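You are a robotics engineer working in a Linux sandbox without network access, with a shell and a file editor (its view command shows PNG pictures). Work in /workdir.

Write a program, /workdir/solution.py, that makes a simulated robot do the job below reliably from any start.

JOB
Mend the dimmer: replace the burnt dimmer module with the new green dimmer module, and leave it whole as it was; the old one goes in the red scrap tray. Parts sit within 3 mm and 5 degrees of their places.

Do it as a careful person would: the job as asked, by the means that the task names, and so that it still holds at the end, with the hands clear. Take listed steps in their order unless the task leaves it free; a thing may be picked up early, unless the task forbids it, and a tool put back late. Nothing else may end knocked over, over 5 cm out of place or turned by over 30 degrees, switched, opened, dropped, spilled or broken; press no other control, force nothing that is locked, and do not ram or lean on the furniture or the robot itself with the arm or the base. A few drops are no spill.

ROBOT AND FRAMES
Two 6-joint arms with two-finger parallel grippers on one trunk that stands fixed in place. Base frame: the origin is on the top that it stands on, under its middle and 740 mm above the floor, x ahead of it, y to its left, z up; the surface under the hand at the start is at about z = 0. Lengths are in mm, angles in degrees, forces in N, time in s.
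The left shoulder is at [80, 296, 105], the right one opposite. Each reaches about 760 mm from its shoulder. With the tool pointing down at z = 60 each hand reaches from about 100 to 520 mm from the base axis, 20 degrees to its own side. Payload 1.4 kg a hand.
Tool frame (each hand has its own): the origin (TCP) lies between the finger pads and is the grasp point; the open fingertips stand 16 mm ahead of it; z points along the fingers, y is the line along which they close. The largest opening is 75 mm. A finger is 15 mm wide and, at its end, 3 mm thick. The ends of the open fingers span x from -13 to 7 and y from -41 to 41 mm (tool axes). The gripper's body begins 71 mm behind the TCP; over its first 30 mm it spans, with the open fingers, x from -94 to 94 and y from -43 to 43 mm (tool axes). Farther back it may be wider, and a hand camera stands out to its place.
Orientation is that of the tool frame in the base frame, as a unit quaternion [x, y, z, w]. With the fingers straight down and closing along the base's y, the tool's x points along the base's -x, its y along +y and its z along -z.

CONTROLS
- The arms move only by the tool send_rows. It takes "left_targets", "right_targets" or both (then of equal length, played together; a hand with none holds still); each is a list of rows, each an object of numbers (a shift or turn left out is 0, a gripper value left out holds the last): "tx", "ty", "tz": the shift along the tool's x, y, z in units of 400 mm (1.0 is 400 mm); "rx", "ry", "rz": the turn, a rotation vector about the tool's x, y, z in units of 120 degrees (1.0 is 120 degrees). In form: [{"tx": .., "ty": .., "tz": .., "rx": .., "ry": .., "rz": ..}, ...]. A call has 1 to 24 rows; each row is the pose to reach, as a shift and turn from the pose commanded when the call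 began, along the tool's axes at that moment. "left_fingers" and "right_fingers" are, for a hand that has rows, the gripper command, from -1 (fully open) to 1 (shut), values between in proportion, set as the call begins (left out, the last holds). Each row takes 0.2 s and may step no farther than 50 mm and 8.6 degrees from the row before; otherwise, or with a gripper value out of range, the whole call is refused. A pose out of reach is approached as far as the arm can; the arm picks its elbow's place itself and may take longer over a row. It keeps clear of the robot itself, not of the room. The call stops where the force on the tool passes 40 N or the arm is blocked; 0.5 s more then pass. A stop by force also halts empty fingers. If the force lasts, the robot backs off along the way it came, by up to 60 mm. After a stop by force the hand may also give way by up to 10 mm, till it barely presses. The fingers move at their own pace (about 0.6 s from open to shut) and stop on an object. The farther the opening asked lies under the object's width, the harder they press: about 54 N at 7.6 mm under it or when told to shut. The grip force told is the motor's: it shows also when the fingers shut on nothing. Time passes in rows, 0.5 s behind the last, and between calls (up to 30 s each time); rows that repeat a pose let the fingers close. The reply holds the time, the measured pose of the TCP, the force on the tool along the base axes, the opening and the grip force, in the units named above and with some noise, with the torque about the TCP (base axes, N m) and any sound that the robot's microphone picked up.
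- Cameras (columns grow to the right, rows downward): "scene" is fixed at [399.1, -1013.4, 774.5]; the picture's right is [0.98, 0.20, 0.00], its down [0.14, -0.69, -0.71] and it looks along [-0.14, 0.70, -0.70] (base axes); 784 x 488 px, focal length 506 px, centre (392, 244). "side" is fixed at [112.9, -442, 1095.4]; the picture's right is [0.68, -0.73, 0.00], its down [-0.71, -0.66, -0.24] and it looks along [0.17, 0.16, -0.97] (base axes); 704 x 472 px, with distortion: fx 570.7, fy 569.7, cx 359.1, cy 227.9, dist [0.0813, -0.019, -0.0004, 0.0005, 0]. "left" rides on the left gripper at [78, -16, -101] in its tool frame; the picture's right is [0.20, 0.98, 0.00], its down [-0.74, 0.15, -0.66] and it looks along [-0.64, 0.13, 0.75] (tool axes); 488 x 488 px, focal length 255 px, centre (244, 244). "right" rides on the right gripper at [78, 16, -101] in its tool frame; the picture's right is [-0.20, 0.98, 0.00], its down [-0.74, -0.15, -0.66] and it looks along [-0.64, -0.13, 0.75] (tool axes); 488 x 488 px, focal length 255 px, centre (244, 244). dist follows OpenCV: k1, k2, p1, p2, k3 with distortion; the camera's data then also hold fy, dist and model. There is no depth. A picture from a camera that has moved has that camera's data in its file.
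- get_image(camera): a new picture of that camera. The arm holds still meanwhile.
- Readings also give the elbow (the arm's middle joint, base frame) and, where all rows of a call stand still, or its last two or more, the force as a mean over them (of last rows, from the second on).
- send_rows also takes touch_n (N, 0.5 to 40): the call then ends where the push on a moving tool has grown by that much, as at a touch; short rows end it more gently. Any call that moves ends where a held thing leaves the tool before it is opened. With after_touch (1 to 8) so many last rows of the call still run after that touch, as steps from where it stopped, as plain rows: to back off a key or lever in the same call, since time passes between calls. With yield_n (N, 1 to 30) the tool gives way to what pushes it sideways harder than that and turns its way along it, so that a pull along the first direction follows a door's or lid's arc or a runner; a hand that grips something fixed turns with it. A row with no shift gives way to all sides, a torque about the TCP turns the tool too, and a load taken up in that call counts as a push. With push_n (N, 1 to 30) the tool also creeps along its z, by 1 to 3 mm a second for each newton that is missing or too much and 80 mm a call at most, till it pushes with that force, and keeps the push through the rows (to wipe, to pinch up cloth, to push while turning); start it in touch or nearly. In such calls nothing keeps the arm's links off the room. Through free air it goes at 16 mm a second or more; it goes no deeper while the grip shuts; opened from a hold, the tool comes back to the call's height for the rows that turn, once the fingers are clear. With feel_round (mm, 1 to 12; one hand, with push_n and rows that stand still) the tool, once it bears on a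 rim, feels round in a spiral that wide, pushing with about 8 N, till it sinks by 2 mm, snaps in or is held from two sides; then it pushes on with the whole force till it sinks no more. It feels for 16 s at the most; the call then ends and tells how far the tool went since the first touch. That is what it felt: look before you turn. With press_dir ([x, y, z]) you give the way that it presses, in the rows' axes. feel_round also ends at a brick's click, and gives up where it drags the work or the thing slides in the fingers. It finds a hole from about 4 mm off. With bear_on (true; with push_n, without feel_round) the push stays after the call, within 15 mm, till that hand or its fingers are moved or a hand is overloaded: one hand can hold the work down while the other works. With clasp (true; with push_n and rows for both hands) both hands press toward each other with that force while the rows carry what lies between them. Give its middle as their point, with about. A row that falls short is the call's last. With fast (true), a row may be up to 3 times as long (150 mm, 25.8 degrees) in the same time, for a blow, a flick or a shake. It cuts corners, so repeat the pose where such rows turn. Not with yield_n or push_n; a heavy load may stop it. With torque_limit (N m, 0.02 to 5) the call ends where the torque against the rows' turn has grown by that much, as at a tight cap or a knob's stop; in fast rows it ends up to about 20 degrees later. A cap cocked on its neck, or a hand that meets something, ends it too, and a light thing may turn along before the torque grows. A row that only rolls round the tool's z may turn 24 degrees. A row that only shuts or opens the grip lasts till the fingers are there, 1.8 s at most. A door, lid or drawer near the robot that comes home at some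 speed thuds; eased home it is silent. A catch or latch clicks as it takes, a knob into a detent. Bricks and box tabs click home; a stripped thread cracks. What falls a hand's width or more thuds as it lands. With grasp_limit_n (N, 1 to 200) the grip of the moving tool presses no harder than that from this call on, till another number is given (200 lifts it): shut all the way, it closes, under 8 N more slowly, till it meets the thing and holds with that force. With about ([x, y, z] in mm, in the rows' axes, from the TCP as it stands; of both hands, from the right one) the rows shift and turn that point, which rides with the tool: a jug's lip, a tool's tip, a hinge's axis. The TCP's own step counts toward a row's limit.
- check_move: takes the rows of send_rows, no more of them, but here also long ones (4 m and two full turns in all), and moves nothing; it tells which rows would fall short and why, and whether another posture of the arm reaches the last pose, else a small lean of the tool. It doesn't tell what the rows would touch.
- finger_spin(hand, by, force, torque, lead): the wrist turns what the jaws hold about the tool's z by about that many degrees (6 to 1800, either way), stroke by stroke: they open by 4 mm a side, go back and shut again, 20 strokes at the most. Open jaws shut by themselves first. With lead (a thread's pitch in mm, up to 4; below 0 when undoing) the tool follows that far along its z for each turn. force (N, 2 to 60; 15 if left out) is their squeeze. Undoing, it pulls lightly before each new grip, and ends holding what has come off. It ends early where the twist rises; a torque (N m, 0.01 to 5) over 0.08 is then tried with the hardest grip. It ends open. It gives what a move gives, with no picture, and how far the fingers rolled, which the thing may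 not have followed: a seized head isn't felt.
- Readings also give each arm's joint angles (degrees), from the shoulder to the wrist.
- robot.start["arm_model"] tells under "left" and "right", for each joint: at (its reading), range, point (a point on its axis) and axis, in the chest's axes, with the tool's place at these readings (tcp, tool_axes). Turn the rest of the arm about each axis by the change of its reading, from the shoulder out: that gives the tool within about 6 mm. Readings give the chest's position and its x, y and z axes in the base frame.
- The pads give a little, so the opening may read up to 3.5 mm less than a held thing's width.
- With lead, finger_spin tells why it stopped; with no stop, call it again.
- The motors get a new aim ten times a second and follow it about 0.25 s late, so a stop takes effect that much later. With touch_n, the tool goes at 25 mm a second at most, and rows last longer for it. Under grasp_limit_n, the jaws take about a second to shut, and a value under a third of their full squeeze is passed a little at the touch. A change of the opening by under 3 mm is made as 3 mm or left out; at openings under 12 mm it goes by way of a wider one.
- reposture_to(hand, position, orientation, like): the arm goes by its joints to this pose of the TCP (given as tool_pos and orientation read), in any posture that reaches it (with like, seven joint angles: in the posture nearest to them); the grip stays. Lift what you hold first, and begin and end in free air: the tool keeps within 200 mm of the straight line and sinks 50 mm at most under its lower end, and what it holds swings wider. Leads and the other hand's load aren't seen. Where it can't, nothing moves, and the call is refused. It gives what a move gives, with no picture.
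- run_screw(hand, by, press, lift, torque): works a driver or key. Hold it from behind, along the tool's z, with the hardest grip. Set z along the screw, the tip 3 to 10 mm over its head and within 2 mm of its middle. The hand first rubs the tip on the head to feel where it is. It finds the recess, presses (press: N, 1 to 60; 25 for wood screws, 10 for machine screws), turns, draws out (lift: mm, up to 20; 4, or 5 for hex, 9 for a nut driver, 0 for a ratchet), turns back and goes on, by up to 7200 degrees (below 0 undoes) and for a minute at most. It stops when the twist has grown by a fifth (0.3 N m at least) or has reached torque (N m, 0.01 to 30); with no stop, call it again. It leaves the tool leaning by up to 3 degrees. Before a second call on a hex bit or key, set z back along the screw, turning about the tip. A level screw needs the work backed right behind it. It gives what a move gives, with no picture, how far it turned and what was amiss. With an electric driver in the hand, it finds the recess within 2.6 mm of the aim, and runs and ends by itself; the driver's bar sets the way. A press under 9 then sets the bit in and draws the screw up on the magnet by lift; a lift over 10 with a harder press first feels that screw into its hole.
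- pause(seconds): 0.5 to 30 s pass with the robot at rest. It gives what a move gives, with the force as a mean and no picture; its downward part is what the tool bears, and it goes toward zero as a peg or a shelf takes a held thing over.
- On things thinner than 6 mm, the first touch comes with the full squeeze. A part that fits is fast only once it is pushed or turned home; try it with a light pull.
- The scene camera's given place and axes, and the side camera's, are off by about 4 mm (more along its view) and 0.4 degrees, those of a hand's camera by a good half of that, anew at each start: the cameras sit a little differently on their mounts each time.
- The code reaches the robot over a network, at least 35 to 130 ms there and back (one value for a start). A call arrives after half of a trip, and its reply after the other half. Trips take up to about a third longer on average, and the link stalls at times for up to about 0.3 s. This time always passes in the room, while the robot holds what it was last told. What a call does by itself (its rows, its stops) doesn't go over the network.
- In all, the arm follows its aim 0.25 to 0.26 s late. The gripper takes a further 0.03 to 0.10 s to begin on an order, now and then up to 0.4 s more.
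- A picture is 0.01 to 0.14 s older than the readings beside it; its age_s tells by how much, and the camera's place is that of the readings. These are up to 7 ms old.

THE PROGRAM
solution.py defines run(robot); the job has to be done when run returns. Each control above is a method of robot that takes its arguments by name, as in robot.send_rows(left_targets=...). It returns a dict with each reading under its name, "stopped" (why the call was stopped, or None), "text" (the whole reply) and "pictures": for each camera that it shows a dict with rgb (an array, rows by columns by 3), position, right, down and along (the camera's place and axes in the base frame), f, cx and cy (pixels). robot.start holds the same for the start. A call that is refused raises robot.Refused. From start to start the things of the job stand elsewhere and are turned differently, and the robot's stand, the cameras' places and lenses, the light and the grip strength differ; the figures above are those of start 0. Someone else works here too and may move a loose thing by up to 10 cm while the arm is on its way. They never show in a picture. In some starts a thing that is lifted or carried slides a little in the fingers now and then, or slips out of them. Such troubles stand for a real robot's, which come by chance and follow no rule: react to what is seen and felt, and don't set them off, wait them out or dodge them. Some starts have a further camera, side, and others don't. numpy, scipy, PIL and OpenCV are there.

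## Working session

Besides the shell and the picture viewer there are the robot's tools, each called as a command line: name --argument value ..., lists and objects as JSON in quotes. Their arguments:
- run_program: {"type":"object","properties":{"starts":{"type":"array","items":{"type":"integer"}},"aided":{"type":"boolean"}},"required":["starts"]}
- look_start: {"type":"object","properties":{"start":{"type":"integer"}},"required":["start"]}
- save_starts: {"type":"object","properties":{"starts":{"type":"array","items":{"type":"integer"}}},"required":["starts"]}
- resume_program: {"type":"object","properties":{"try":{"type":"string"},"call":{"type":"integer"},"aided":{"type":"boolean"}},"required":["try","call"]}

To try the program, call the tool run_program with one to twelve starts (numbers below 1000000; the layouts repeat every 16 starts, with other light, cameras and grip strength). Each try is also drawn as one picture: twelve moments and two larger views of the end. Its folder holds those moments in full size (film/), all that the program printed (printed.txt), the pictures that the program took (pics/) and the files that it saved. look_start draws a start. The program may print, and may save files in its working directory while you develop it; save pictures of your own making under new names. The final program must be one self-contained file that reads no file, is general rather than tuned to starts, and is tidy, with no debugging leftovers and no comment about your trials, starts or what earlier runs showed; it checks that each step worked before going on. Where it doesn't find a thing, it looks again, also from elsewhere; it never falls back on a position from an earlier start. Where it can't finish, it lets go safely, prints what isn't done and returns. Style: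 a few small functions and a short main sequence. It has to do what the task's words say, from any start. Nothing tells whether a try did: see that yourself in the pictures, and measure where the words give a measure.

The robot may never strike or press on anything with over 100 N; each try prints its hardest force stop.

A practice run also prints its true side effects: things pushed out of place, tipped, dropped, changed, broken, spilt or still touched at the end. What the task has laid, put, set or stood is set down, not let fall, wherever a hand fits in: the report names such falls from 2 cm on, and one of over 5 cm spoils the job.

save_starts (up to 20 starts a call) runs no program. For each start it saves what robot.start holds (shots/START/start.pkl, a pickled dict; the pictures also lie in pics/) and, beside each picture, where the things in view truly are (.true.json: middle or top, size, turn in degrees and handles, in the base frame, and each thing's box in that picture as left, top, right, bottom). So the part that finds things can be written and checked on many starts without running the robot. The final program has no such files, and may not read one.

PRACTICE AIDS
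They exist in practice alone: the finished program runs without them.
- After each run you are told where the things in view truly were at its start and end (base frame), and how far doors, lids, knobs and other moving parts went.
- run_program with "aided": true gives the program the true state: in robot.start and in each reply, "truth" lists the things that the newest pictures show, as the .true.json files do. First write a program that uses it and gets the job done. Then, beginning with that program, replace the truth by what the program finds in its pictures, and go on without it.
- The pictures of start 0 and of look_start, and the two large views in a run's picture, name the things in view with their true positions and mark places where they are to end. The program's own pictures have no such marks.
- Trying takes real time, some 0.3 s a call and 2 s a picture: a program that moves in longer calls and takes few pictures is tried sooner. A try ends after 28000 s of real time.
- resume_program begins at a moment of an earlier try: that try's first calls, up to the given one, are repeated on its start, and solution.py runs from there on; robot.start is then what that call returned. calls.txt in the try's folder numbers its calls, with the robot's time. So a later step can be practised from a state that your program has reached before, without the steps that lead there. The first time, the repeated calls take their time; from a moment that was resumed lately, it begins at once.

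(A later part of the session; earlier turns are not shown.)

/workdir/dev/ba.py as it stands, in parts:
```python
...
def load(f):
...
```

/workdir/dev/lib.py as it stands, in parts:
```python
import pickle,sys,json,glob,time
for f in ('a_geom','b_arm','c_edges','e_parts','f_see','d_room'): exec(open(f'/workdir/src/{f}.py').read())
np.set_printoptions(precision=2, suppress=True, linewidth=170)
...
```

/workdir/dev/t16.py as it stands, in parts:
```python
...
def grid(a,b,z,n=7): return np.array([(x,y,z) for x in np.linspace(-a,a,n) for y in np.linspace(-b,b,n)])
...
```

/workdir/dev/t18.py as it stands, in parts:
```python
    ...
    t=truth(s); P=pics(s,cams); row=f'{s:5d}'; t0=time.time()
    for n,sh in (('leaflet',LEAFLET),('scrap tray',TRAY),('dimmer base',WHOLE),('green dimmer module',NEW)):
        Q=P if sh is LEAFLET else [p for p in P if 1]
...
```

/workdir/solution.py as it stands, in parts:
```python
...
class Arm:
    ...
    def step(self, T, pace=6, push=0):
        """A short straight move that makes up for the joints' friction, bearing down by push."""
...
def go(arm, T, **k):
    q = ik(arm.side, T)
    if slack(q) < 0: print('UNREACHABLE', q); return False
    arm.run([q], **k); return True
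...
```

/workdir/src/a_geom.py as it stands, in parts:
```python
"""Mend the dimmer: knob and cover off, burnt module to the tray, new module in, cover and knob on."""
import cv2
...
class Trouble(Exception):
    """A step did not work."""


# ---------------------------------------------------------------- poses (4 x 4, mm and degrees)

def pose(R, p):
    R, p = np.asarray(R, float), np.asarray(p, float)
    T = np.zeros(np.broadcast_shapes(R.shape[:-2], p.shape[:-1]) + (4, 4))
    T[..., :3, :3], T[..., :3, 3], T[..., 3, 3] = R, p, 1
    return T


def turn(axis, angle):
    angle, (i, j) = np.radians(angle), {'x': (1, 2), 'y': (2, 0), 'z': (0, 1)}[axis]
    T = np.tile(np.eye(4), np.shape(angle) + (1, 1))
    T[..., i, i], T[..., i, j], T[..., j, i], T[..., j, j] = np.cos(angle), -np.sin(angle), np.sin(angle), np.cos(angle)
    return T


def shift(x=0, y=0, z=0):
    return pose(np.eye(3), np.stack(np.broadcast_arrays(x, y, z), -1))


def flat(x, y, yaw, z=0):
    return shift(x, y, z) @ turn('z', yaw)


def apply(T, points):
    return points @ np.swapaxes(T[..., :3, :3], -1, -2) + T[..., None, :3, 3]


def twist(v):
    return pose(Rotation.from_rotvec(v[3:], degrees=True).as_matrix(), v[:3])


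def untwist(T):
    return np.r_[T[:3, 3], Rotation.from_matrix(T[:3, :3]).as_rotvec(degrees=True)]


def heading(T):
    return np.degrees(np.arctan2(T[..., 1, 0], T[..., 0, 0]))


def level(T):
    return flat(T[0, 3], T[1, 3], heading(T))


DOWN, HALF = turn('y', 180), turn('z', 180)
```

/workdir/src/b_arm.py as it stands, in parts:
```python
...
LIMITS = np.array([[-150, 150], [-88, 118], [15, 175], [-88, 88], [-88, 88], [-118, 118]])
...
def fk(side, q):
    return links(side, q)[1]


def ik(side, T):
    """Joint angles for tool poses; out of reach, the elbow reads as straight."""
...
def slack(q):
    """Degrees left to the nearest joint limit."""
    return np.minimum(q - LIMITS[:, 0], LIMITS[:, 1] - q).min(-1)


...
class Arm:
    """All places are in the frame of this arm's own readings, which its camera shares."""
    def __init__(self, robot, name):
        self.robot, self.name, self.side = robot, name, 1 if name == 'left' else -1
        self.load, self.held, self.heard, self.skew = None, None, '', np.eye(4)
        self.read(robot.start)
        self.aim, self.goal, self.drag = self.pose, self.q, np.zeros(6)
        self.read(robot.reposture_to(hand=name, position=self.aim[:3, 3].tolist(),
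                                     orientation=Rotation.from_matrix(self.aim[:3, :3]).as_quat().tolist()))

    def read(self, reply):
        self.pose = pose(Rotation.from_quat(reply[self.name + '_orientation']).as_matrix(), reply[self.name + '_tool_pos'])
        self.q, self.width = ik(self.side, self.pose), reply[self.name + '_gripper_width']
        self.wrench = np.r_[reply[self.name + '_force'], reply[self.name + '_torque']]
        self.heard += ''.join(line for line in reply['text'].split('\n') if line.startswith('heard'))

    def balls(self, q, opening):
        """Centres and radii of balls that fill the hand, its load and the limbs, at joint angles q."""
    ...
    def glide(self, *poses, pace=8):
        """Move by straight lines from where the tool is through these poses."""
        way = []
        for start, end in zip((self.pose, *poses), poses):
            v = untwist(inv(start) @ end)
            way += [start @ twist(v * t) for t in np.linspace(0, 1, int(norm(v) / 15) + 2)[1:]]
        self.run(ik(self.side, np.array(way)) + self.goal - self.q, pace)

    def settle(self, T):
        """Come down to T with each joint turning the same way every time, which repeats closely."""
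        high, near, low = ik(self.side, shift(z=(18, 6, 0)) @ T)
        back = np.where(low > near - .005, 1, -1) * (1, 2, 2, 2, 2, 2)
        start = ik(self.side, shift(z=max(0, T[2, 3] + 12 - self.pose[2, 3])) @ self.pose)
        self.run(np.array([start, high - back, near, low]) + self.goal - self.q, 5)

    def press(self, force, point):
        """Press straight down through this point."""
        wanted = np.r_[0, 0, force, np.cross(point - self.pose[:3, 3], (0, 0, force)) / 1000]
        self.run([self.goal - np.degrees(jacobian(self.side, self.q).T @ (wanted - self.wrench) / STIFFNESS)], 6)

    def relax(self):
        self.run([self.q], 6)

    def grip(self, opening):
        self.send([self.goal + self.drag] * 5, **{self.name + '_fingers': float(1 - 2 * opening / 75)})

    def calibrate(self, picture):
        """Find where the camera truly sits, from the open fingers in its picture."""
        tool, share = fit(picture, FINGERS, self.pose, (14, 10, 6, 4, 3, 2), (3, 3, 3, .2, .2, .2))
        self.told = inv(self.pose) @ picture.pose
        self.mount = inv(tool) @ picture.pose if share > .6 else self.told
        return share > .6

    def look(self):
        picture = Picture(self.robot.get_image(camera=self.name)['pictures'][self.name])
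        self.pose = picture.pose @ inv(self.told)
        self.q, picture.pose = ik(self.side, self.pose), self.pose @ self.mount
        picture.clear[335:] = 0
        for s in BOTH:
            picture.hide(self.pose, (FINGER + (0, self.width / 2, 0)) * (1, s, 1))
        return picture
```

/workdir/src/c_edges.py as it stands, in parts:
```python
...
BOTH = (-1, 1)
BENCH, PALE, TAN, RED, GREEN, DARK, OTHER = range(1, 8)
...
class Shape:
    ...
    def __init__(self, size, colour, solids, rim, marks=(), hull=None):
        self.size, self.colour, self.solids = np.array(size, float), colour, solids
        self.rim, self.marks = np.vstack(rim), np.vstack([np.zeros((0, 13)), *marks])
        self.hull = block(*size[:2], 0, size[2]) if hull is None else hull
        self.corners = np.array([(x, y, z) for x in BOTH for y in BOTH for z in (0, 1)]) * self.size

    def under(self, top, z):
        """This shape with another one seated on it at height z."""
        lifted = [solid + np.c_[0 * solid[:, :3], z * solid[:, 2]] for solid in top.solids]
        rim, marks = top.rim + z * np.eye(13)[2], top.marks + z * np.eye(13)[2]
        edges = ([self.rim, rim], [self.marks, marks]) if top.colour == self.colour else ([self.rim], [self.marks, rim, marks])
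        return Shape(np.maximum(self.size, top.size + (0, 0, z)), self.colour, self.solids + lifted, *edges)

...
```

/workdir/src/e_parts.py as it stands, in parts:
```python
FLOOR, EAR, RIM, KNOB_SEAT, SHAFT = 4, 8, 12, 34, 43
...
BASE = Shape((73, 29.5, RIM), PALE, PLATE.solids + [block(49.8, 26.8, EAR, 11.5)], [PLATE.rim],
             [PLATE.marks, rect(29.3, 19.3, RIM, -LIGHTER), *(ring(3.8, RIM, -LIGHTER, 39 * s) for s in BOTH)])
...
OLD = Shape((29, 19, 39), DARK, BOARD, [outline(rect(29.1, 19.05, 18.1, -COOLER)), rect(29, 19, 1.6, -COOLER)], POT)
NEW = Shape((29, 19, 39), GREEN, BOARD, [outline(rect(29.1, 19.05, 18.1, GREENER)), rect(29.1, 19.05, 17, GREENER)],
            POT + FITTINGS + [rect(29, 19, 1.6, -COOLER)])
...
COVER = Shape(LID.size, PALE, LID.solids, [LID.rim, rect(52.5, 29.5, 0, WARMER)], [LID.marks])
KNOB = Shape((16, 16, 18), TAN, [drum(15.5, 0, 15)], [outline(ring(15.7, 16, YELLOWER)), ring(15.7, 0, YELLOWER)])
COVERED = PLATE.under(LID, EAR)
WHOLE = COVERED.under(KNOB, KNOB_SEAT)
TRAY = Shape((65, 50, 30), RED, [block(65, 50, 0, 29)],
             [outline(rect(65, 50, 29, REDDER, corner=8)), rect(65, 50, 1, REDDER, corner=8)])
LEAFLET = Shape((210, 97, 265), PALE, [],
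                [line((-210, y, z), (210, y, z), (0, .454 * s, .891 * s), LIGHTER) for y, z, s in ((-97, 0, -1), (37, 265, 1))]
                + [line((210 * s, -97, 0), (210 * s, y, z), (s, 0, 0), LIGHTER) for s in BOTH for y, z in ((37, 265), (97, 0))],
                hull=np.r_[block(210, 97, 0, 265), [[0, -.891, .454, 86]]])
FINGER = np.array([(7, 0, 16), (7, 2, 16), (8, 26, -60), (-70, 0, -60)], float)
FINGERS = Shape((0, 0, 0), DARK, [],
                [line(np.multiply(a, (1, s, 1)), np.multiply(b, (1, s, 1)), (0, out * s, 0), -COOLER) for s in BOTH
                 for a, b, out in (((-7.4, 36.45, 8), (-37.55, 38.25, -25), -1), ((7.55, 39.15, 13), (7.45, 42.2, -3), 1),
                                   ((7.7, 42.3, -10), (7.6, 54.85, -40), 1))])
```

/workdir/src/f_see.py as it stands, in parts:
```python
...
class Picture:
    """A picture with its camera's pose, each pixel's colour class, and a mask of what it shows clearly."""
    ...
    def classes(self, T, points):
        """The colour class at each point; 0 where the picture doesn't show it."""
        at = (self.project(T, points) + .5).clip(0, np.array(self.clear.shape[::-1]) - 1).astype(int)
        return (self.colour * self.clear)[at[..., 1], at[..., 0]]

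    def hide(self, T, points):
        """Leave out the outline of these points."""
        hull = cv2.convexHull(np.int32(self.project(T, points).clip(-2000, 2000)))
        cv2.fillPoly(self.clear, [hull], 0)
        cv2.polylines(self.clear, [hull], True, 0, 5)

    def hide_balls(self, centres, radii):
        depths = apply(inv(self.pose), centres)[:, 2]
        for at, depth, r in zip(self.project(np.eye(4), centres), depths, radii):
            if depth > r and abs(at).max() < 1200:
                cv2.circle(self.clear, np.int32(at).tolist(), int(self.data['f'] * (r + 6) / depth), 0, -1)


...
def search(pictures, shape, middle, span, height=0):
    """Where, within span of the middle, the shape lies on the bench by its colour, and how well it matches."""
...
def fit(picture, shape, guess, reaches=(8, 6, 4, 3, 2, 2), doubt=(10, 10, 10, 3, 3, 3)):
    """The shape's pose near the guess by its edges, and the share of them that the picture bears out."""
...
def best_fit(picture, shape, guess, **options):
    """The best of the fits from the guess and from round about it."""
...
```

```bash
cd /workdir; python - <<'EOF'
s=open('/workdir/src/b_arm.py').read()
s=s.replace('''        self.read(robot.start)
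''','''        self.read(robot.start)
        picture = Picture(robot.start['pictures'][name])
        self.told = self.mount = inv(self.pose) @ picture.pose
        self.calibrated = .5
        self.own(picture)
''')
a=s.index('    def calibrate')
s=s[:a]+'''    def own(self, picture):
        """Give a hand picture its camera's true place, found from the open fingers, and leave the fingers out."""
        if self.width > 73 and self.calibrated < .9:
            tool, share = fit(picture, FINGERS, self.pose, (14, 10, 6, 4, 3, 2), (3, 3, 3, .2, .2, .2))
            if share > self.calibrated:
                self.mount, self.calibrated = inv(tool) @ picture.pose, share
        picture.pose = self.pose @ self.mount
        picture.clear[335:] = 0
        for s in BOTH:
            picture.hide(self.pose, (FINGER + (0, self.width / 2, 0)) * (1, s, 1))
        self.picture = picture

    def look(self):
        picture = Picture(self.robot.get_image(camera=self.name)['pictures'][self.name])
        self.pose = picture.pose @ inv(self.told)
        self.q = ik(self.side, self.pose)
        self.own(picture)
        return picture
'''
open('/workdir/src/b_arm.py','w').write(s)
EOF
cat > src/g_bench.py <<'EOF'


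# ---------------------------------------------------------------- the bench: what lies where, and keeping clear of it

POSTS = np.array([(25 - .35 * z, 0, z, 24) for z in range(90, 600, 25)] + [(0, 0, z, 45) for z in (15, 55)]
                 + [(-145, 40 * s, 665, 65) for s in BOTH] + [(60, 300 * s, z, 42) for s in BOTH for z in (20, 60, 105)])
CELL, CORNER = 10, np.array([-300, -900])
CELLS = np.dstack([*np.mgrid[:120, :180] * CELL + CORNER[:, None, None], np.zeros((120, 180))])
VIEW_HEIGHT = 110
VIEWS = ((0, 0), (0, 85), (0, -85), (80, 0), (-80, 0))


class Thing:
    """grip is the height of the tool's origin in a grasp; seat and fitted tell how a part sits on the dimmer."""

    def __init__(self, name, shape, grip=0, seat=0, fitted=None):
        self.name, self.shape, self.grip, self.seat, self.fitted = name, shape, grip, seat, fitted
        self.pose = None


def gap(one, other):
    (a, ra), (b, rb) = one, other
    square = (a ** 2).sum(-1)[..., :, None] + (b ** 2).sum(-1)[..., None, :] - 2 * a @ np.swapaxes(b, -1, -2)
    return (np.sqrt(square.clip(0)) - ra[:, None] - rb).min((-1, -2))


def outside(thing, points):
    """How far the points lie outside the thing's hull."""
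    return (apply(inv(thing.pose), points) @ thing.shape.hull[:, :3].T - thing.shape.hull[:, 3]).max(-1)


def cell(grid, points):
    at = ((points[..., :2] - CORNER) / CELL + .5).clip(0, np.array(grid.shape) - 1).astype(int)
    return grid[at[..., 0], at[..., 1]]


class Bench:
    def __init__(self, robot):
        self.robot, self.arms = robot, [Arm(robot, 'left'), Arm(robot, 'right')]
        self.things, self.holder = [], None
        self.bare = np.zeros(CELLS.shape[:2], bool)
        self.heights = np.full(self.bare.shape, 60)

    def other(self, arm):
        return self.arms[arm is self.arms[0]]

    def note(self, picture, arm=None):
        """Leave the robot out of a picture and note where it shows bare bench."""
        picture.hide_balls(POSTS[:, :3], POSTS[:, 3])
        for each in self.arms:
            if each is not arm:
                picture.hide_balls(*each.balls(each.q, each.width))
        near = norm(CELLS - picture.pose[:3, 3], axis=-1) < (330 if arm else 2000)
        self.bare |= near & (picture.classes(np.eye(4), CELLS) == BENCH)
        known = np.any([self.bare] + [outside(thing, CELLS) < 50 for thing in self.things], 0)
        self.heights = 60 * cv2.dilate(np.uint8(~known), np.ones((5, 5), 'u1'))
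        return picture

    def look(self, arm):
        """A hand picture; the pose of the load in the hand is fitted anew, and the load is left out."""
        picture = self.note(arm.look(), arm)
        if arm.load:
            shape = arm.load.shape
            if arm.width < 2 * shape.size[1] - 6:
                raise Trouble(f'the {arm.load.name} has left the fingers')
            found, share = best_fit(picture, shape, arm.pose @ arm.held, reaches=(6, 4, 3, 2, 2))
            log('  held', arm.load.name, share, untwist(inv(arm.pose) @ found @ DOWN))
            if share > .6:
                arm.held = inv(arm.pose) @ found
            for points in shape.outlines:
                picture.hide(arm.pose @ arm.held, points)
        return picture

    def survey(self, wanted):
        """Find these things roughly, from the first pictures and from more with the arms drawn back."""
        fixed = [name for name in ('scene', 'side') if name in self.robot.start['pictures']]
        pictures = [self.note(Picture(self.robot.start['pictures'][name])) for name in fixed]
        pictures += [self.note(arm.picture, arm) for arm in self.arms]
        leaflet = Thing('leaflet', LEAFLET)
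        leaflet.pose, _ = search(pictures, LEAFLET, (350, 0), (420, 750))
        self.things = [leaflet]
        for arm in self.arms:
            arm.run([np.r_[arm.q[0], -20, 95, 65, 0, 0]])
            self.rest(arm)
        pictures += [self.note(Picture(self.robot.get_image(camera=name)['pictures'][name])) for name in fixed]
        self.things, doubtful = [], []
        for thing in [leaflet] + wanted:
            thing.pose, score = search(pictures, thing.shape, (350, 0), (420, 750))
            log('survey', thing.name, score, untwist(thing.pose))
            self.things.append(thing)
            doubtful += [thing] * bool(score < .3 and thing is not leaflet)
            for picture in pictures:
                picture.hide(thing.pose, LEAFLET.rim[::9, :3] if thing is leaflet else thing.shape.corners)
        for thing in doubtful:
            self.sweep(thing)

    def clearance(self, arm, q, beside=(), opening=75):
        """The least gap round the arm at each q; the fingers may come close to the things beside them."""
        centres, radii = balls = arm.balls(q, opening)
        other = self.other(arm)
        gaps = [gap(balls, (POSTS[:, :3], POSTS[:, 3])) - 5]
        if other is self.holder or not beside:
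            gaps.append(gap(balls, other.balls(other.q, other.width)) - (0 if other is self.holder else 15))
        apart = [outside(thing, centres) - radii - 20 * (thing.shape is LEAFLET) for thing in self.things if thing not in beside]
        floor = centres[..., 2] - radii - (0 if beside else cell(self.heights, centres))
        if beside:
            floor = floor[..., np.r_[8:26, -11:0]] + 10
        return np.min(gaps + [each.min(-1) for each in apart + [floor]], 0)

    def room(self, arm, tools, beside):
        """How well the arm can work at these tool poses and above them: up to 40, below 0 if it can't."""
        above = shift(z=np.maximum(VIEW_HEIGHT - tools[:, 2, 3], 30)) @ tools
        q = ik(arm.side, np.array([tools, above]))
        room = np.minimum(3 * slack(q).min(0) - 6, 40)
        able = room > 0
        if able.any():
            room[able] = np.minimum(room[able], self.clearance(arm, q[:, able], beside).min(0))
        return room

    def travel(self, arm, goal):
        """Go to a tool pose or to joint angles by a short way that keeps clear."""
        start, goal = arm.q, ik(arm.side, goal) if goal.shape == (4, 4) else goal
        rng, routes = np.random.default_rng(0), np.linspace(start, goal, 4)[None]
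        for spread in (20, 12, 6, 0):
            q = np.linspace(routes[:, :-1], routes[:, 1:], 14, axis=2)
            gaps = self.clearance(arm, q, opening=arm.width)
            need = max(gaps[0, (0, -1), (0, -1)].min(), -30)
            lengths = norm(np.diff(routes, axis=1) * (1, 1, 1, .4, .4, .2), axis=-1)
            best = (lengths * (1 + ((25 - gaps).clip(0) ** 2).mean(-1) / 25)).sum(1).argmin()
            route, least = routes[best], gaps[best].min()
            if not spread or least > min(25, need - 2):
                break
            noise = rng.normal(size=(60, 4, 6)) * rng.uniform(.3, 1.5, (60, 1, 1)) * (.6, 1, 1, .5, .3, .3) * spread
            noise[..., 3] -= (noise[..., 1] + noise[..., 2]) / 2
            routes = np.r_[route[None], route + noise * np.c_[[0, 1, 1, 0]]]
            routes[:, 1:3] = routes[:, 1:3].clip(*(LIMITS + (2, -2)).T)
        log('  travel', arm.name, 'spread', spread, 'least', least, 'ends', need)
        if least < min(0, need - 15):
            raise Trouble(f'no clear way for the {arm.name} arm')
        arm.run(route[1:] if spread < 20 else [goal], 24 if arm.load else 32)

    def rest(self, arm):
        swings = np.arange(0, 110, 10)
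        q = np.array([(swing * arm.side, -20, 95, 65, 0, 0) for swing in swings], float)
        q = q[(self.clearance(arm, q).clip(max=50) - .1 * abs(swings - 60)).argmax()]
        if abs(q - arm.q).max() > 5:
            self.travel(arm, q)

    def use(self, arm):
        """Make way for this arm."""
        if self.other(arm) is not self.holder:
            self.rest(self.other(arm))

    def spot(self, picture, thing, span=150):
        """Update the thing's pose from a hand picture, if it shows the thing within span of its last place."""
        found, share = fit(picture, thing.shape, thing.pose)
        if share < .88:
            for each in self.things:
                if each is not thing and each.shape.colour == thing.shape.colour and each.shape is not LEAFLET:
                    picture.hide(each.pose, each.shape.corners)
            guess, score = search([picture], thing.shape, thing.pose[:3, 3], (span, span), 12)
            swivel = heading(inv(guess) @ thing.pose)
            guess = guess @ turn('z', swivel if thing.shape is KNOB else 180 * round(swivel / 180))
            found, share = max((found, share), best_fit(picture, thing.shape, guess, reaches=(12, 8, 6, 4, 3, 2, 2)),
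                               key=lambda result: result[1])
        log('  spot', thing.name, share, untwist(found), picture=(picture, thing.shape, found))
        if share > .7 and found[2, 2] > .98 and abs(found[2, 3]) < 40:
            thing.pose = found
            return True

    def locate(self, arm, thing, tool):
        """Bring the tool to this pose relative to the thing, as the hand camera shows the thing."""
        for x, y in VIEWS:
            view = level(thing.pose) @ tool
            view = level(view) @ shift(-x, y) @ inv(level(view)) @ view
            q = ik(arm.side, view)
            if slack(q) > 0 and (x == y == 0 or self.clearance(arm, q) > 5):
                self.travel(arm, q)
                if self.spot(self.look(arm), thing):
                    return
        raise Lost(thing)

    def sweep(self, thing):
        """Look for a thing with both hand cameras, all over their reach."""
        views = [(arm, np.array([swing * arm.side, lift, bend, 178 - lift - bend, 0, 0]))
                 for arm in self.arms if arm is not self.holder
                 for swing in range(-60, 121, 30) for lift, bend in ((-10, 118), (25, 76))]
        last = thing.pose
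        for arm, q in sorted(views, key=lambda view: norm((fk(view[0].side, view[1]) - last)[:2, 3])):
            if self.clearance(arm, q, [thing]) > 10:
                self.use(arm)
                self.travel(arm, q)
                thing.pose = flat(*arm.pose[:2, 3], heading(last))
                if self.spot(self.look(arm), thing, 220):
                    return
                thing.pose = last
        raise Trouble(f'the {thing.name} is nowhere to be seen')

    def free_places(self, thing, step=30, margin=45):
        """Poses on bare bench where the thing would lie clear of all others."""
        others = np.min([outside(each, CELLS) for each in self.things if each is not thing], 0)
        bare = self.bare | (outside(thing, CELLS) < 40)
        space = np.minimum(cv2.distanceTransform(np.uint8(bare), cv2.DIST_L2, 3) * CELL + 15, others)
        x, y = CELLS[::3, ::3][space[::3, ::3] > margin + thing.shape.size[1]].T[:2]
        near = np.hypot(x - 60, abs(y) - 300) < 520
        places = flat(x[near, None], y[near, None], np.arange(0, 360, step)).reshape(-1, 4, 4)
        return places[cell(space, apply(places, thing.shape.corners)).min(-1) > margin]
EOF
cat > src/h_job.py <<'EOF'


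# ---------------------------------------------------------------- the job

GRASPS = [(turn('z', yaw) @ turn('y', lean) @ DOWN, lean) for lean in (0, -20, -35, -45) for yaw in (0, 180)]
HOLDS = np.array([(end @ shift(62, 0, EAR) @ turn('z', toward) @ turn('y', lean) @ turn('z', spin) @ DOWN @ shift(3, 0, -16))
                  for end in (np.eye(4), HALF) for toward in (-30, -10, 10, 30) for lean in (25, 32, 40)
                  for spin in (-110, -90, -70, -50, 50, 70, 90, 110)])


def tipped(x, y, z, rise):
    """A module with its lowest corner (x, y, z) from its seat's far corner, and the opposite sides raised."""
    corner = NEW.size * (1, 1, 0)
    slope = np.degrees(rise / 2 / corner[:2])
    return shift(*corner + (x, y, z)) @ turn('x', -slope[1]) @ turn('y', slope[0]) @ shift(*-corner)


class Job(Bench):
    def __init__(self, robot):
        super().__init__(robot)
        self.dimmer, self.tray = Thing('dimmer', WHOLE, EAR + 24), Thing('scrap tray', TRAY)
        self.knob = Thing('knob', KNOB, 21, KNOB_SEAT, WHOLE)
        self.cover = Thing('cover', COVER, 24, EAR, COVERED)
        self.old = Thing('burnt module', OLD, 26, FLOOR, BASE.under(OLD, FLOOR))
        self.new = Thing('new module', NEW, 26, FLOOR, BASE.under(NEW, FLOOR))
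        self.stack([self.old, self.cover, self.knob])
        self.home = self.worker = None

    def stack(self, parts):
        self.parts, self.dimmer.shape = parts, parts[-1].fitted if parts else BASE

    def carrier(self, thing):
        return next((arm for arm in self.arms if arm.load is thing), None)

    def support(self, thing):
        """What has to be seen in order to grasp a thing, and the thing's pose on that."""
        return (self.dimmer, shift(z=thing.seat)) if thing in self.parts else (thing, np.eye(4))

    def grasps(self, thing, arms, leaning=False):
        """Each way to hold a thing: arm, tool pose on the thing, and a toll for leaning."""
        return [(arm, shift(z=thing.grip + .05 * abs(lean)) @ grasp, .4 * abs(lean))
                for arm in arms for grasp, lean in GRASPS if leaning or not lean]

    def choose(self, thing, goals, beside):
        """The best arm and grasp, if possible one that also serves at one of the goals."""
        seen, on = self.support(thing)
        arms = [self.other(self.holder)] if self.holder else self.arms
        options = []
        for arm, grasp, toll in self.grasps(thing, arms, self.tray in beside):
            here = self.room(arm, (level(seen.pose) @ on @ grasp)[None], [seen])[0]
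            there = self.room(arm, goals @ grasp, [thing] + beside).max()
            if here > -15 and slack(ik(arm.side, level(seen.pose) @ on @ grasp)) > 2:
                options.append(((min(here, there) if there > 0 else here - 60) - toll + 3 * (arm is self.worker), arm, grasp))
        if not options:
            raise Lost(seen)
        log('choose', thing.name, [(round(o[0]), o[1].name) for o in options])
        return max(options, key=lambda option: option[0])[1:]

    def station(self):
        """Where one hand can hold the base down by an ear while the other works on it: in place if possible."""
        here = level(self.dimmer.pose)
        for places, wanted in ((here[None], 14), (np.r_[here[None], self.free_places(self.dimmer, 20, 35)], 5)):
            options = []
            for worker, holder in (self.arms, self.arms[::-1]):
                for grasp, _ in GRASPS[:2]:
                    room = self.room(worker, places @ shift(z=30) @ grasp, [self.dimmer])
                    able = np.random.default_rng(0).permutation(np.flatnonzero(room > wanted))[:150]
                    q = ik(holder.side, places[able, None] @ HOLDS)
                    pairs = np.random.default_rng(0).permutation(np.argwhere(slack(q) > 10))[:1500]
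                    if len(pairs):
                        at, holds, q = able[pairs[:, 0]], HOLDS[pairs[:, 1]], q[tuple(pairs.T)]
                        work = worker.balls(ik(worker.side, places[at] @ shift(z=[[30], [70], [110]]) @ grasp), 75)
                        merit = np.min([room[at], self.clearance(holder, q, [self.dimmer], 0), 2 * slack(q),
                                        gap(work, holder.balls(q, 0)).min(0)], 0).clip(max=30)
                        merit -= 40 * (.9 + holds[:, 2, 2]).clip(0) + .02 * norm(places[at, :2, 3] - here[:2, 3], axis=1)
                        merit -= .03 * abs(heading(inv(here) @ places[at]))
                        best = merit.argmax()
                        options.append((merit[best], places[at[best]], holder, holds[best]))
            log('station', [(round(o[0]), untwist(o[1])[[0, 1, 5]], o[2].name) for o in options])
            if options and max(option[0] for option in options) > wanted:
                return max(options, key=lambda option: option[0])[1:]
        raise Trouble('no place where both hands can work on the dimmer')

    def hold(self):
        """Press the base down by an ear, after moving the dimmer to where that can be done."""
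        if self.holder:
            return
        if self.home is None:
            arm, grasp = self.choose(self.dimmer, level(self.dimmer.pose)[None], [])
            self.use(arm)
            self.locate(arm, self.dimmer, shift(z=VIEW_HEIGHT - self.dimmer.grip) @ grasp)
            self.home = level(self.dimmer.pose)
        place, arm, hold = self.station()
        if self.carrier(self.dimmer) or norm(untwist(inv(place) @ level(self.dimmer.pose))) > 1:
            self.move(self.dimmer, place)
        self.use(arm)
        self.travel(arm, level(self.dimmer.pose) @ shift(z=70) @ hold)
        arm.grip(0)
        self.locate(arm, self.dimmer, shift(z=70) @ hold)
        self.descend(arm, self.dimmer, shift(z=-2) @ hold)
        for force in (5, 14, 28, 30):
            arm.press(force, (self.dimmer.pose @ hold @ shift(-3, 0, 16))[:3, 3])
        self.holder, self.ear = arm, inv(self.dimmer.pose) @ arm.pose
        if not self.spot(self.look(arm), self.dimmer, 30) or norm((inv(self.dimmer.pose) @ arm.pose - hold)[:3, 3]) > 7:
            raise Trouble("the holding hand is not on the base's ear")
        log('hold', untwist(inv(hold) @ inv(self.dimmer.pose) @ arm.pose), arm.wrench)
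        self.ear = inv(self.dimmer.pose) @ arm.pose

    def let_go(self):
        arm, self.holder = self.holder, None
        if arm:
            arm.skew = np.eye(4)
            arm.press(8, (arm.pose @ shift(-3, 0, 16))[:3, 3])
            arm.relax()
            arm.glide(shift(z=70) @ arm.pose, pace=12)
            arm.grip(75)

    def descend(self, arm, thing, tool):
        """Come down to this tool pose on a thing, with a last look from just above."""
        if self.holder:
            self.holder.skew = thing.pose @ self.ear @ inv(self.holder.pose)
        if norm((thing.pose @ tool - arm.pose)[:2, 3]) > 12:
            self.travel(arm, shift(z=arm.pose[2, 3] - (thing.pose @ tool)[2, 3]) @ thing.pose @ tool)
        for _ in range(3):
            arm.glide(thing.pose @ shift(z=26) @ tool, pace=12)
            if not self.spot(self.look(arm), thing):
                raise Trouble(f'the {thing.name} is not where it was seen')
            miss = untwist(inv(arm.pose) @ thing.pose @ shift(z=26) @ tool)
            log('  descend miss', miss)
            if norm(miss[:2]) < 5 and abs(miss[5]) < 4:
                return arm.glide(thing.pose @ shift(z=20) @ tool, thing.pose @ tool)
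            if norm(miss[:2]) > 12:
                break
        raise Trouble(f'the {thing.name} has moved')

    def take(self, thing, goals, beside):
        """Grasp a thing and lift it, pulling it off if it sits on the dimmer."""
        arm, grasp = self.choose(thing, goals, beside)
        seen, on = self.support(thing)
        self.worker = arm
        self.use(arm)
        self.locate(arm, seen, shift(z=VIEW_HEIGHT - (on @ grasp)[2, 3]) @ on @ grasp)
        self.descend(arm, seen, on @ grasp)
        arm.grip(0)
        log('take', thing.name, arm.name, arm.width, untwist(inv(grasp) @ inv(seen.pose @ on) @ arm.pose))
        if abs(arm.width + 1 - 2 * thing.shape.size[1]) > 4:
            raise Trouble(f'the grasp of the {thing.name} failed')
        start, thing.pose = arm.pose, seen.pose @ on
        if thing in self.parts:
            if thing not in (self.old, self.new):
                self.pull(arm, thing)
            self.stack(self.parts[:-1])
        else:
            self.things.remove(thing)
        arm.load, arm.held = thing, inv(start) @ thing.pose
        lift = max(35, self.dimmer.shape.size[2] + 15 - on[2, 3]) if seen is not thing else 35
        arm.glide(shift(z=max(lift, arm.pose[2, 3] - start[2, 3])) @ start)
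        self.look(arm)
        return arm

    def pull(self, arm, thing):
        start, arm.heard = arm.pose, ''
        for height in range(7, 85, 7):
            arm.run([ik(arm.side, shift(z=height) @ start)], 4)
            log('  pull', height, (arm.pose - start)[:3, 3], arm.wrench[:3], self.holder.wrench[:3], arm.heard)
            if 'pop' in arm.heard:
                return
            if arm.wrench[2] < -32 or arm.pose[2, 3] > start[2, 3] + 28:
                break
        arm.run([ik(arm.side, start)], 4)
        raise Trouble(f'the {thing.name} did not come off')

    def release(self, arm):
        """Let go of the load and rise; returns it."""
        thing = arm.load
        arm.relax()
        thing.pose = arm.pose @ arm.held
        arm.grip(min(75, arm.width + 18))
        arm.load = None
        arm.glide(shift(z=20) @ arm.pose, shift(z=max(30, VIEW_HEIGHT - arm.pose[2, 3])) @ arm.pose, pace=12)
        arm.grip(75)
        return thing

    def set_down(self, arm, place, lift=35):
        """Carry the load over this place, lower it until it stands, and let go."""
        tool = place @ inv(arm.held)
        self.travel(arm, shift(z=lift) @ tool)
        arm.glide(shift(z=10) @ tool)
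        for _ in range(8):
            height = arm.pose[2, 3]
            arm.run([ik(arm.side, shift(z=-6) @ fk(arm.side, arm.goal))], 3)
            log('  lower', (arm.pose - tool)[:3, 3], arm.wrench[:3])
            if height - arm.pose[2, 3] < 3:
                break
        self.things.append(self.release(arm))

    def park(self, arm, goals, beside):
        """Set the load down near by, where an arm can take it on to one of the goals."""
        thing, grasp = arm.load, inv(arm.held)
        thing.pose = level(arm.pose @ arm.held)
        places = self.free_places(thing, 30 if thing is self.dimmer else 45)
        merit = self.room(arm, places @ grasp, [thing])
        places, merit = places[merit > 0], merit[merit > 0]
        arm.load, holder, self.holder = None, self.holder, None
        onward = [np.minimum(self.room(then, places @ tool, [thing]), room) - toll
                  for then, tool, toll in self.grasps(thing, self.arms, self.tray in beside)
                  for room in [self.room(then, goals @ tool, [thing] + beside).max()] if room > 0]
        arm.load, self.holder = thing, holder
        if not len(places) or not onward:
            raise Trouble(f'no place for the {thing.name}')
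        merit = merit.clip(max=30) + np.max(onward, 0).clip(max=25) + 100 * (np.max(onward, 0) > -15)
        merit -= .05 * norm(places[:, :2, 3] - thing.pose[:2, 3], axis=1) + .03 * abs(heading(inv(thing.pose) @ places))
        log('park', thing.name, merit.max(), untwist(places[merit.argmax()]))
        self.set_down(arm, places[merit.argmax()])

    def bring(self, thing, goals, beside):
        """Get a thing into a hand that reaches one of the goals, if need be by way of the bench."""
        for _ in range(3):
            arm = self.carrier(thing) or self.take(thing, goals, beside)
            self.let_go()
            self.use(arm)
            room = self.room(arm, goals @ inv(arm.held), [thing] + beside)
            if room.max() > 0:
                return arm, (room.clip(max=25) - np.linspace(0, 5, len(goals))).argmax()
            self.park(arm, goals, beside)
        raise Trouble(f'no arm can bring the {thing.name} to its place')

    def move(self, thing, place):
        arm, _ = self.bring(thing, place[None], [])
        self.set_down(arm, place)

    def take_off(self, part):
        seat = lambda: (level(self.dimmer.pose) @ shift(z=part.seat))[None]
        if part in self.parts:
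            self.hold()
            self.take(part, seat(), [self.dimmer])
        if self.carrier(part):
            self.park(self.carrier(part), seat(), [self.dimmer])

    def scrap(self):
        """Take the burnt module out and set it down in the tray."""
        spots = shift(z=FLOOR) @ turn('z', [0, 180, 90, 270, 30, 150, 210, 330, 60, 120, 240, 300])
        arm, best = self.bring(self.old, level(self.tray.pose) @ spots, [self.tray])
        self.locate(arm, self.tray, shift(z=50) @ spots[best] @ inv(arm.held))
        self.set_down(arm, self.tray.pose @ spots[best], 45)
        picture = self.look(arm)
        on_top = picture.classes(self.old.pose, OLD.rim[:, :3] * (.6, .6, 0) + (0, 0, 18))
        if np.isin(on_top, (RED, BENCH)).mean() > .4 or not self.spot(picture, self.tray, 30) or outside(self.tray, self.old.pose[None, :3, 3] + (0, 0, 10)) > -5:
            raise Trouble('the burnt module is not in the tray')
        self.things.remove(self.old)

    def offset(self, arm):
        """The pose of the load relative to the dimmer, from a new picture."""
        picture = self.look(arm)
        found, share = best_fit(picture, self.dimmer.shape, self.dimmer.pose, doubt=(10, 10, 10, .4, .4, 3))
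        if share > .7:
            self.dimmer.pose = found
        elif not self.spot(picture, self.dimmer):
            raise Trouble('the dimmer is not where it was seen')
        log('  offset', share, untwist(inv(self.dimmer.pose) @ arm.pose @ arm.held), arm.wrench[:3], picture=(picture, self.dimmer.shape, found))
        return inv(self.dimmer.pose) @ arm.pose @ arm.held

    def insert(self, arm, way, tolerance, entered):
        """Line the load up at the first pose of the way, follow the rest, and try again until it has entered."""
        bias = np.zeros(2)
        for _ in range(8):
            hover, gain = shift(*bias) @ way[0], 1
            arm.settle(self.dimmer.pose @ hover @ inv(arm.held))
            for _ in range(6):
                miss = untwist(inv(self.offset(arm)) @ hover)
                if norm(miss[:2]) < tolerance and abs(miss[2]) < 1.5 and abs(miss[5]) < 1:
                    break
                arm.settle(arm.pose @ arm.held @ twist(miss * gain) @ inv(arm.held))
                gain = 1 if norm(miss[:3]) > 4 else .7
            arm.glide(*(self.dimmer.pose @ shift(*bias) @ T @ inv(arm.held) for T in way[1:]), pace=3)
            reached = self.offset(arm)
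            if reached[2, 3] < entered:
                return
            bias = (bias - .4 * reached[:2, 3]).clip(-1.5, 1.5)
            arm.relax()
        raise Trouble(f'the {arm.load.name} does not go in')

    def snap(self, arm):
        arm.heard = ''
        for force in (6, 12, 18, 23, 27, 31, 34):
            arm.press(force, (arm.pose @ arm.held)[:3, 3])
            log('  press', force, arm.wrench[:3], arm.heard)
            if 'snap' in arm.heard:
                return arm.press(6, (arm.pose @ arm.held)[:3, 3])
        arm.press(6, (arm.pose @ arm.held)[:3, 3])
        raise Trouble(f'the {arm.load.name} did not snap home')

    def put_on(self, part):
        """Fit a part to the dimmer and check that it sits in its place."""
        if part not in self.parts:
            seats = shift(z=part.seat) @ turn('z', [0, 180] if part is self.new else [0])
            arm, best = self.bring(part, level(self.dimmer.pose) @ seats, [self.dimmer])
            self.locate(arm, self.dimmer, shift(z=self.dimmer.shape.size[2] + 22 - part.seat) @ seats[best] @ inv(arm.held))
            self.travel(arm, self.dimmer.pose @ shift(z=self.dimmer.shape.size[2] + 18 - part.seat) @ seats[best] @ inv(arm.held))
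            if part is self.new:
                facing = turn('z', 180 * (arm.held[0, 0] > 0))
                way = [(-3, -3, RIM + 4, 6), (-3, -3, RIM - 3, 6), (2, 1.5, RIM - 3, 6), (5, 3.5, RIM - 4, 3),
                       (7, 5, RIM - 5, 0), (7, 5, RIM - 10, 0)]
                self.insert(arm, [seats[best] @ shift(z=-FLOOR) @ facing @ tipped(*step) @ facing for step in way], 1.5, RIM - 3)
            else:
                way, entered = ((SHAFT + 2, SHAFT - 6), SHAFT - 3) if part is self.knob else ((RIM + 10, RIM - 6), RIM - 1.5)
                self.insert(arm, [shift(z=z) for z in way], .6, entered)
                self.snap(arm)
            self.release(arm)
            self.stack(self.parts + [part])
        self.check(part)

    def check(self, part):
        arm = self.worker
        self.use(arm)
        self.locate(arm, self.dimmer, inv(level(self.dimmer.pose)) @ arm.pose)
        seat = self.dimmer.pose @ shift(z=part.seat)
        found, share = best_fit(arm.picture, part.shape, seat)
        log('check', part.name, share, untwist(inv(seat) @ found), picture=(arm.picture, part.shape, found))

    def put_back(self):
        if self.carrier(self.dimmer) or norm(untwist(inv(self.home) @ level(self.dimmer.pose))) > 25:
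            self.move(self.dimmer, self.home)

    def recover(self):
        """After a mishap: ease off, lift the working hand, and note a load that has been lost."""
        for arm in self.arms:
            if arm is self.holder:
                continue
            if arm.load and arm.width < 2 * arm.load.shape.size[1] - 6:
                arm.load.pose = level(arm.pose @ arm.held)
                self.things.append(arm.load)
                arm.load = None
            if arm.pose[2, 3] < VIEW_HEIGHT - 15:
                arm.relax()
                if not arm.load:
                    arm.grip(75)
                arm.glide(shift(z=VIEW_HEIGHT - arm.pose[2, 3]) @ arm.pose)
            if not arm.load:
                arm.grip(75)
        self.let_go()

    def attempt(self, step, *things):
        for tries_left in range(4, -1, -1):
            try:
                return step(*things)
            except Trouble as trouble:
                print('trouble:', trouble)
                if not tries_left:
                    raise
                self.recover()
                if isinstance(trouble, Lost):
                    self.sweep(trouble.thing)

    def finish(self):
        """Set down whatever is held and take both hands away."""
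        self.recover()
        for arm in self.arms:
            if arm.load:
                self.park(arm, (arm.pose @ arm.held)[None], [])
        for arm in self.arms:
            self.rest(arm)


def run(robot):
    job = Job(robot)
    steps = [('find the things', job.survey, [job.tray, job.dimmer, job.new]),
             ('take the knob off', job.take_off, job.knob),
             ('take the cover off', job.take_off, job.cover),
             ('put the burnt module in the tray', job.scrap),
             ('fit the new module', job.put_on, job.new),
             ('fit the cover', job.put_on, job.cover),
             ('fit the knob', job.put_on, job.knob),
             ('put the dimmer back', job.put_back)]
    try:
        while steps:
            log('STEP', steps[0][0])
            job.attempt(*steps[0][1:])
            steps.pop(0)
    except Trouble:
        print('not done:', ', '.join(step[0] for step in steps))
    job.finish()
EOF
python - <<'EOF'
s=open('/workdir/src/a_geom.py').read()
s=s.replace('''    """A step did not work."""
''','''    """A step did not work."""


class Lost(Trouble):
    def __init__(self, thing):
        super().__init__(f'the {thing.name} is not where it was expected')
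        self.thing = thing
''')
open('/workdir/src/a_geom.py','w').write(s)
s=open('/workdir/src/c_edges.py').read()
s=s.replace('''        self.corners = np.array([(x, y, z) for x in BOTH for y in BOTH for z in (0, 1)]) * self.size
''','''        self.corners = np.array([(x, y, z) for x in BOTH for y in BOTH for z in (0, 1)]) * self.size
''')
open('/workdir/src/c_edges.py','w').write(s)
s=open('/workdir/src/g_bench.py').read()
s=s.replace('''            for points in shape.outlines:
                picture.hide(arm.pose @ arm.held, points)
''','''            picture.hide(arm.pose @ arm.held, np.r_[shape.rim, shape.marks][:, :3] * (1.04, 1.04, 1))
''')
open('/workdir/src/g_bench.py','w').write(s)
EOF
cat > dev/log.py <<'EOF'


import pickle as _pk, time as _tm
np.set_printoptions(precision=2, suppress=True, linewidth=200)
_N = [0]
def log(*a, picture=None):
    tag = ''
    if picture:
        p, shape, W = picture; tag = f'[p{_N[0]}]'
        _pk.dump(dict(data=p.data, pose=p.pose, clear=np.packbits(p.clear), W=W, rim=shape.rim, marks=shape.marks, solids=shape.solids, size=shape.size, colour=shape.colour), open(f'p{_N[0]}.pkl', 'wb')); _N[0] += 1
    print(*[round(x, 2) if isinstance(x, float) else x for x in a], tag)
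EOF
cat > mk.sh <<'EOF'
#!/bin/bash
cd /workdir; cat src/a_geom.py src/c_edges.py src/e_parts.py src/f_see.py src/b_arm.py src/g_bench.py src/h_job.py dev/log.py "$@" > solution.py; python -c "exec(open('/workdir/solution.py').read())"
EOF
mv src/d_room.py old/; sed -i "s/('a_geom','b_arm','c_edges','e_parts','f_see','d_room')/('a_geom','c_edges','e_parts','f_see','b_arm','g_bench','h_job')/" dev/lib.py; ./mk.sh
```

```text
(no output)
```

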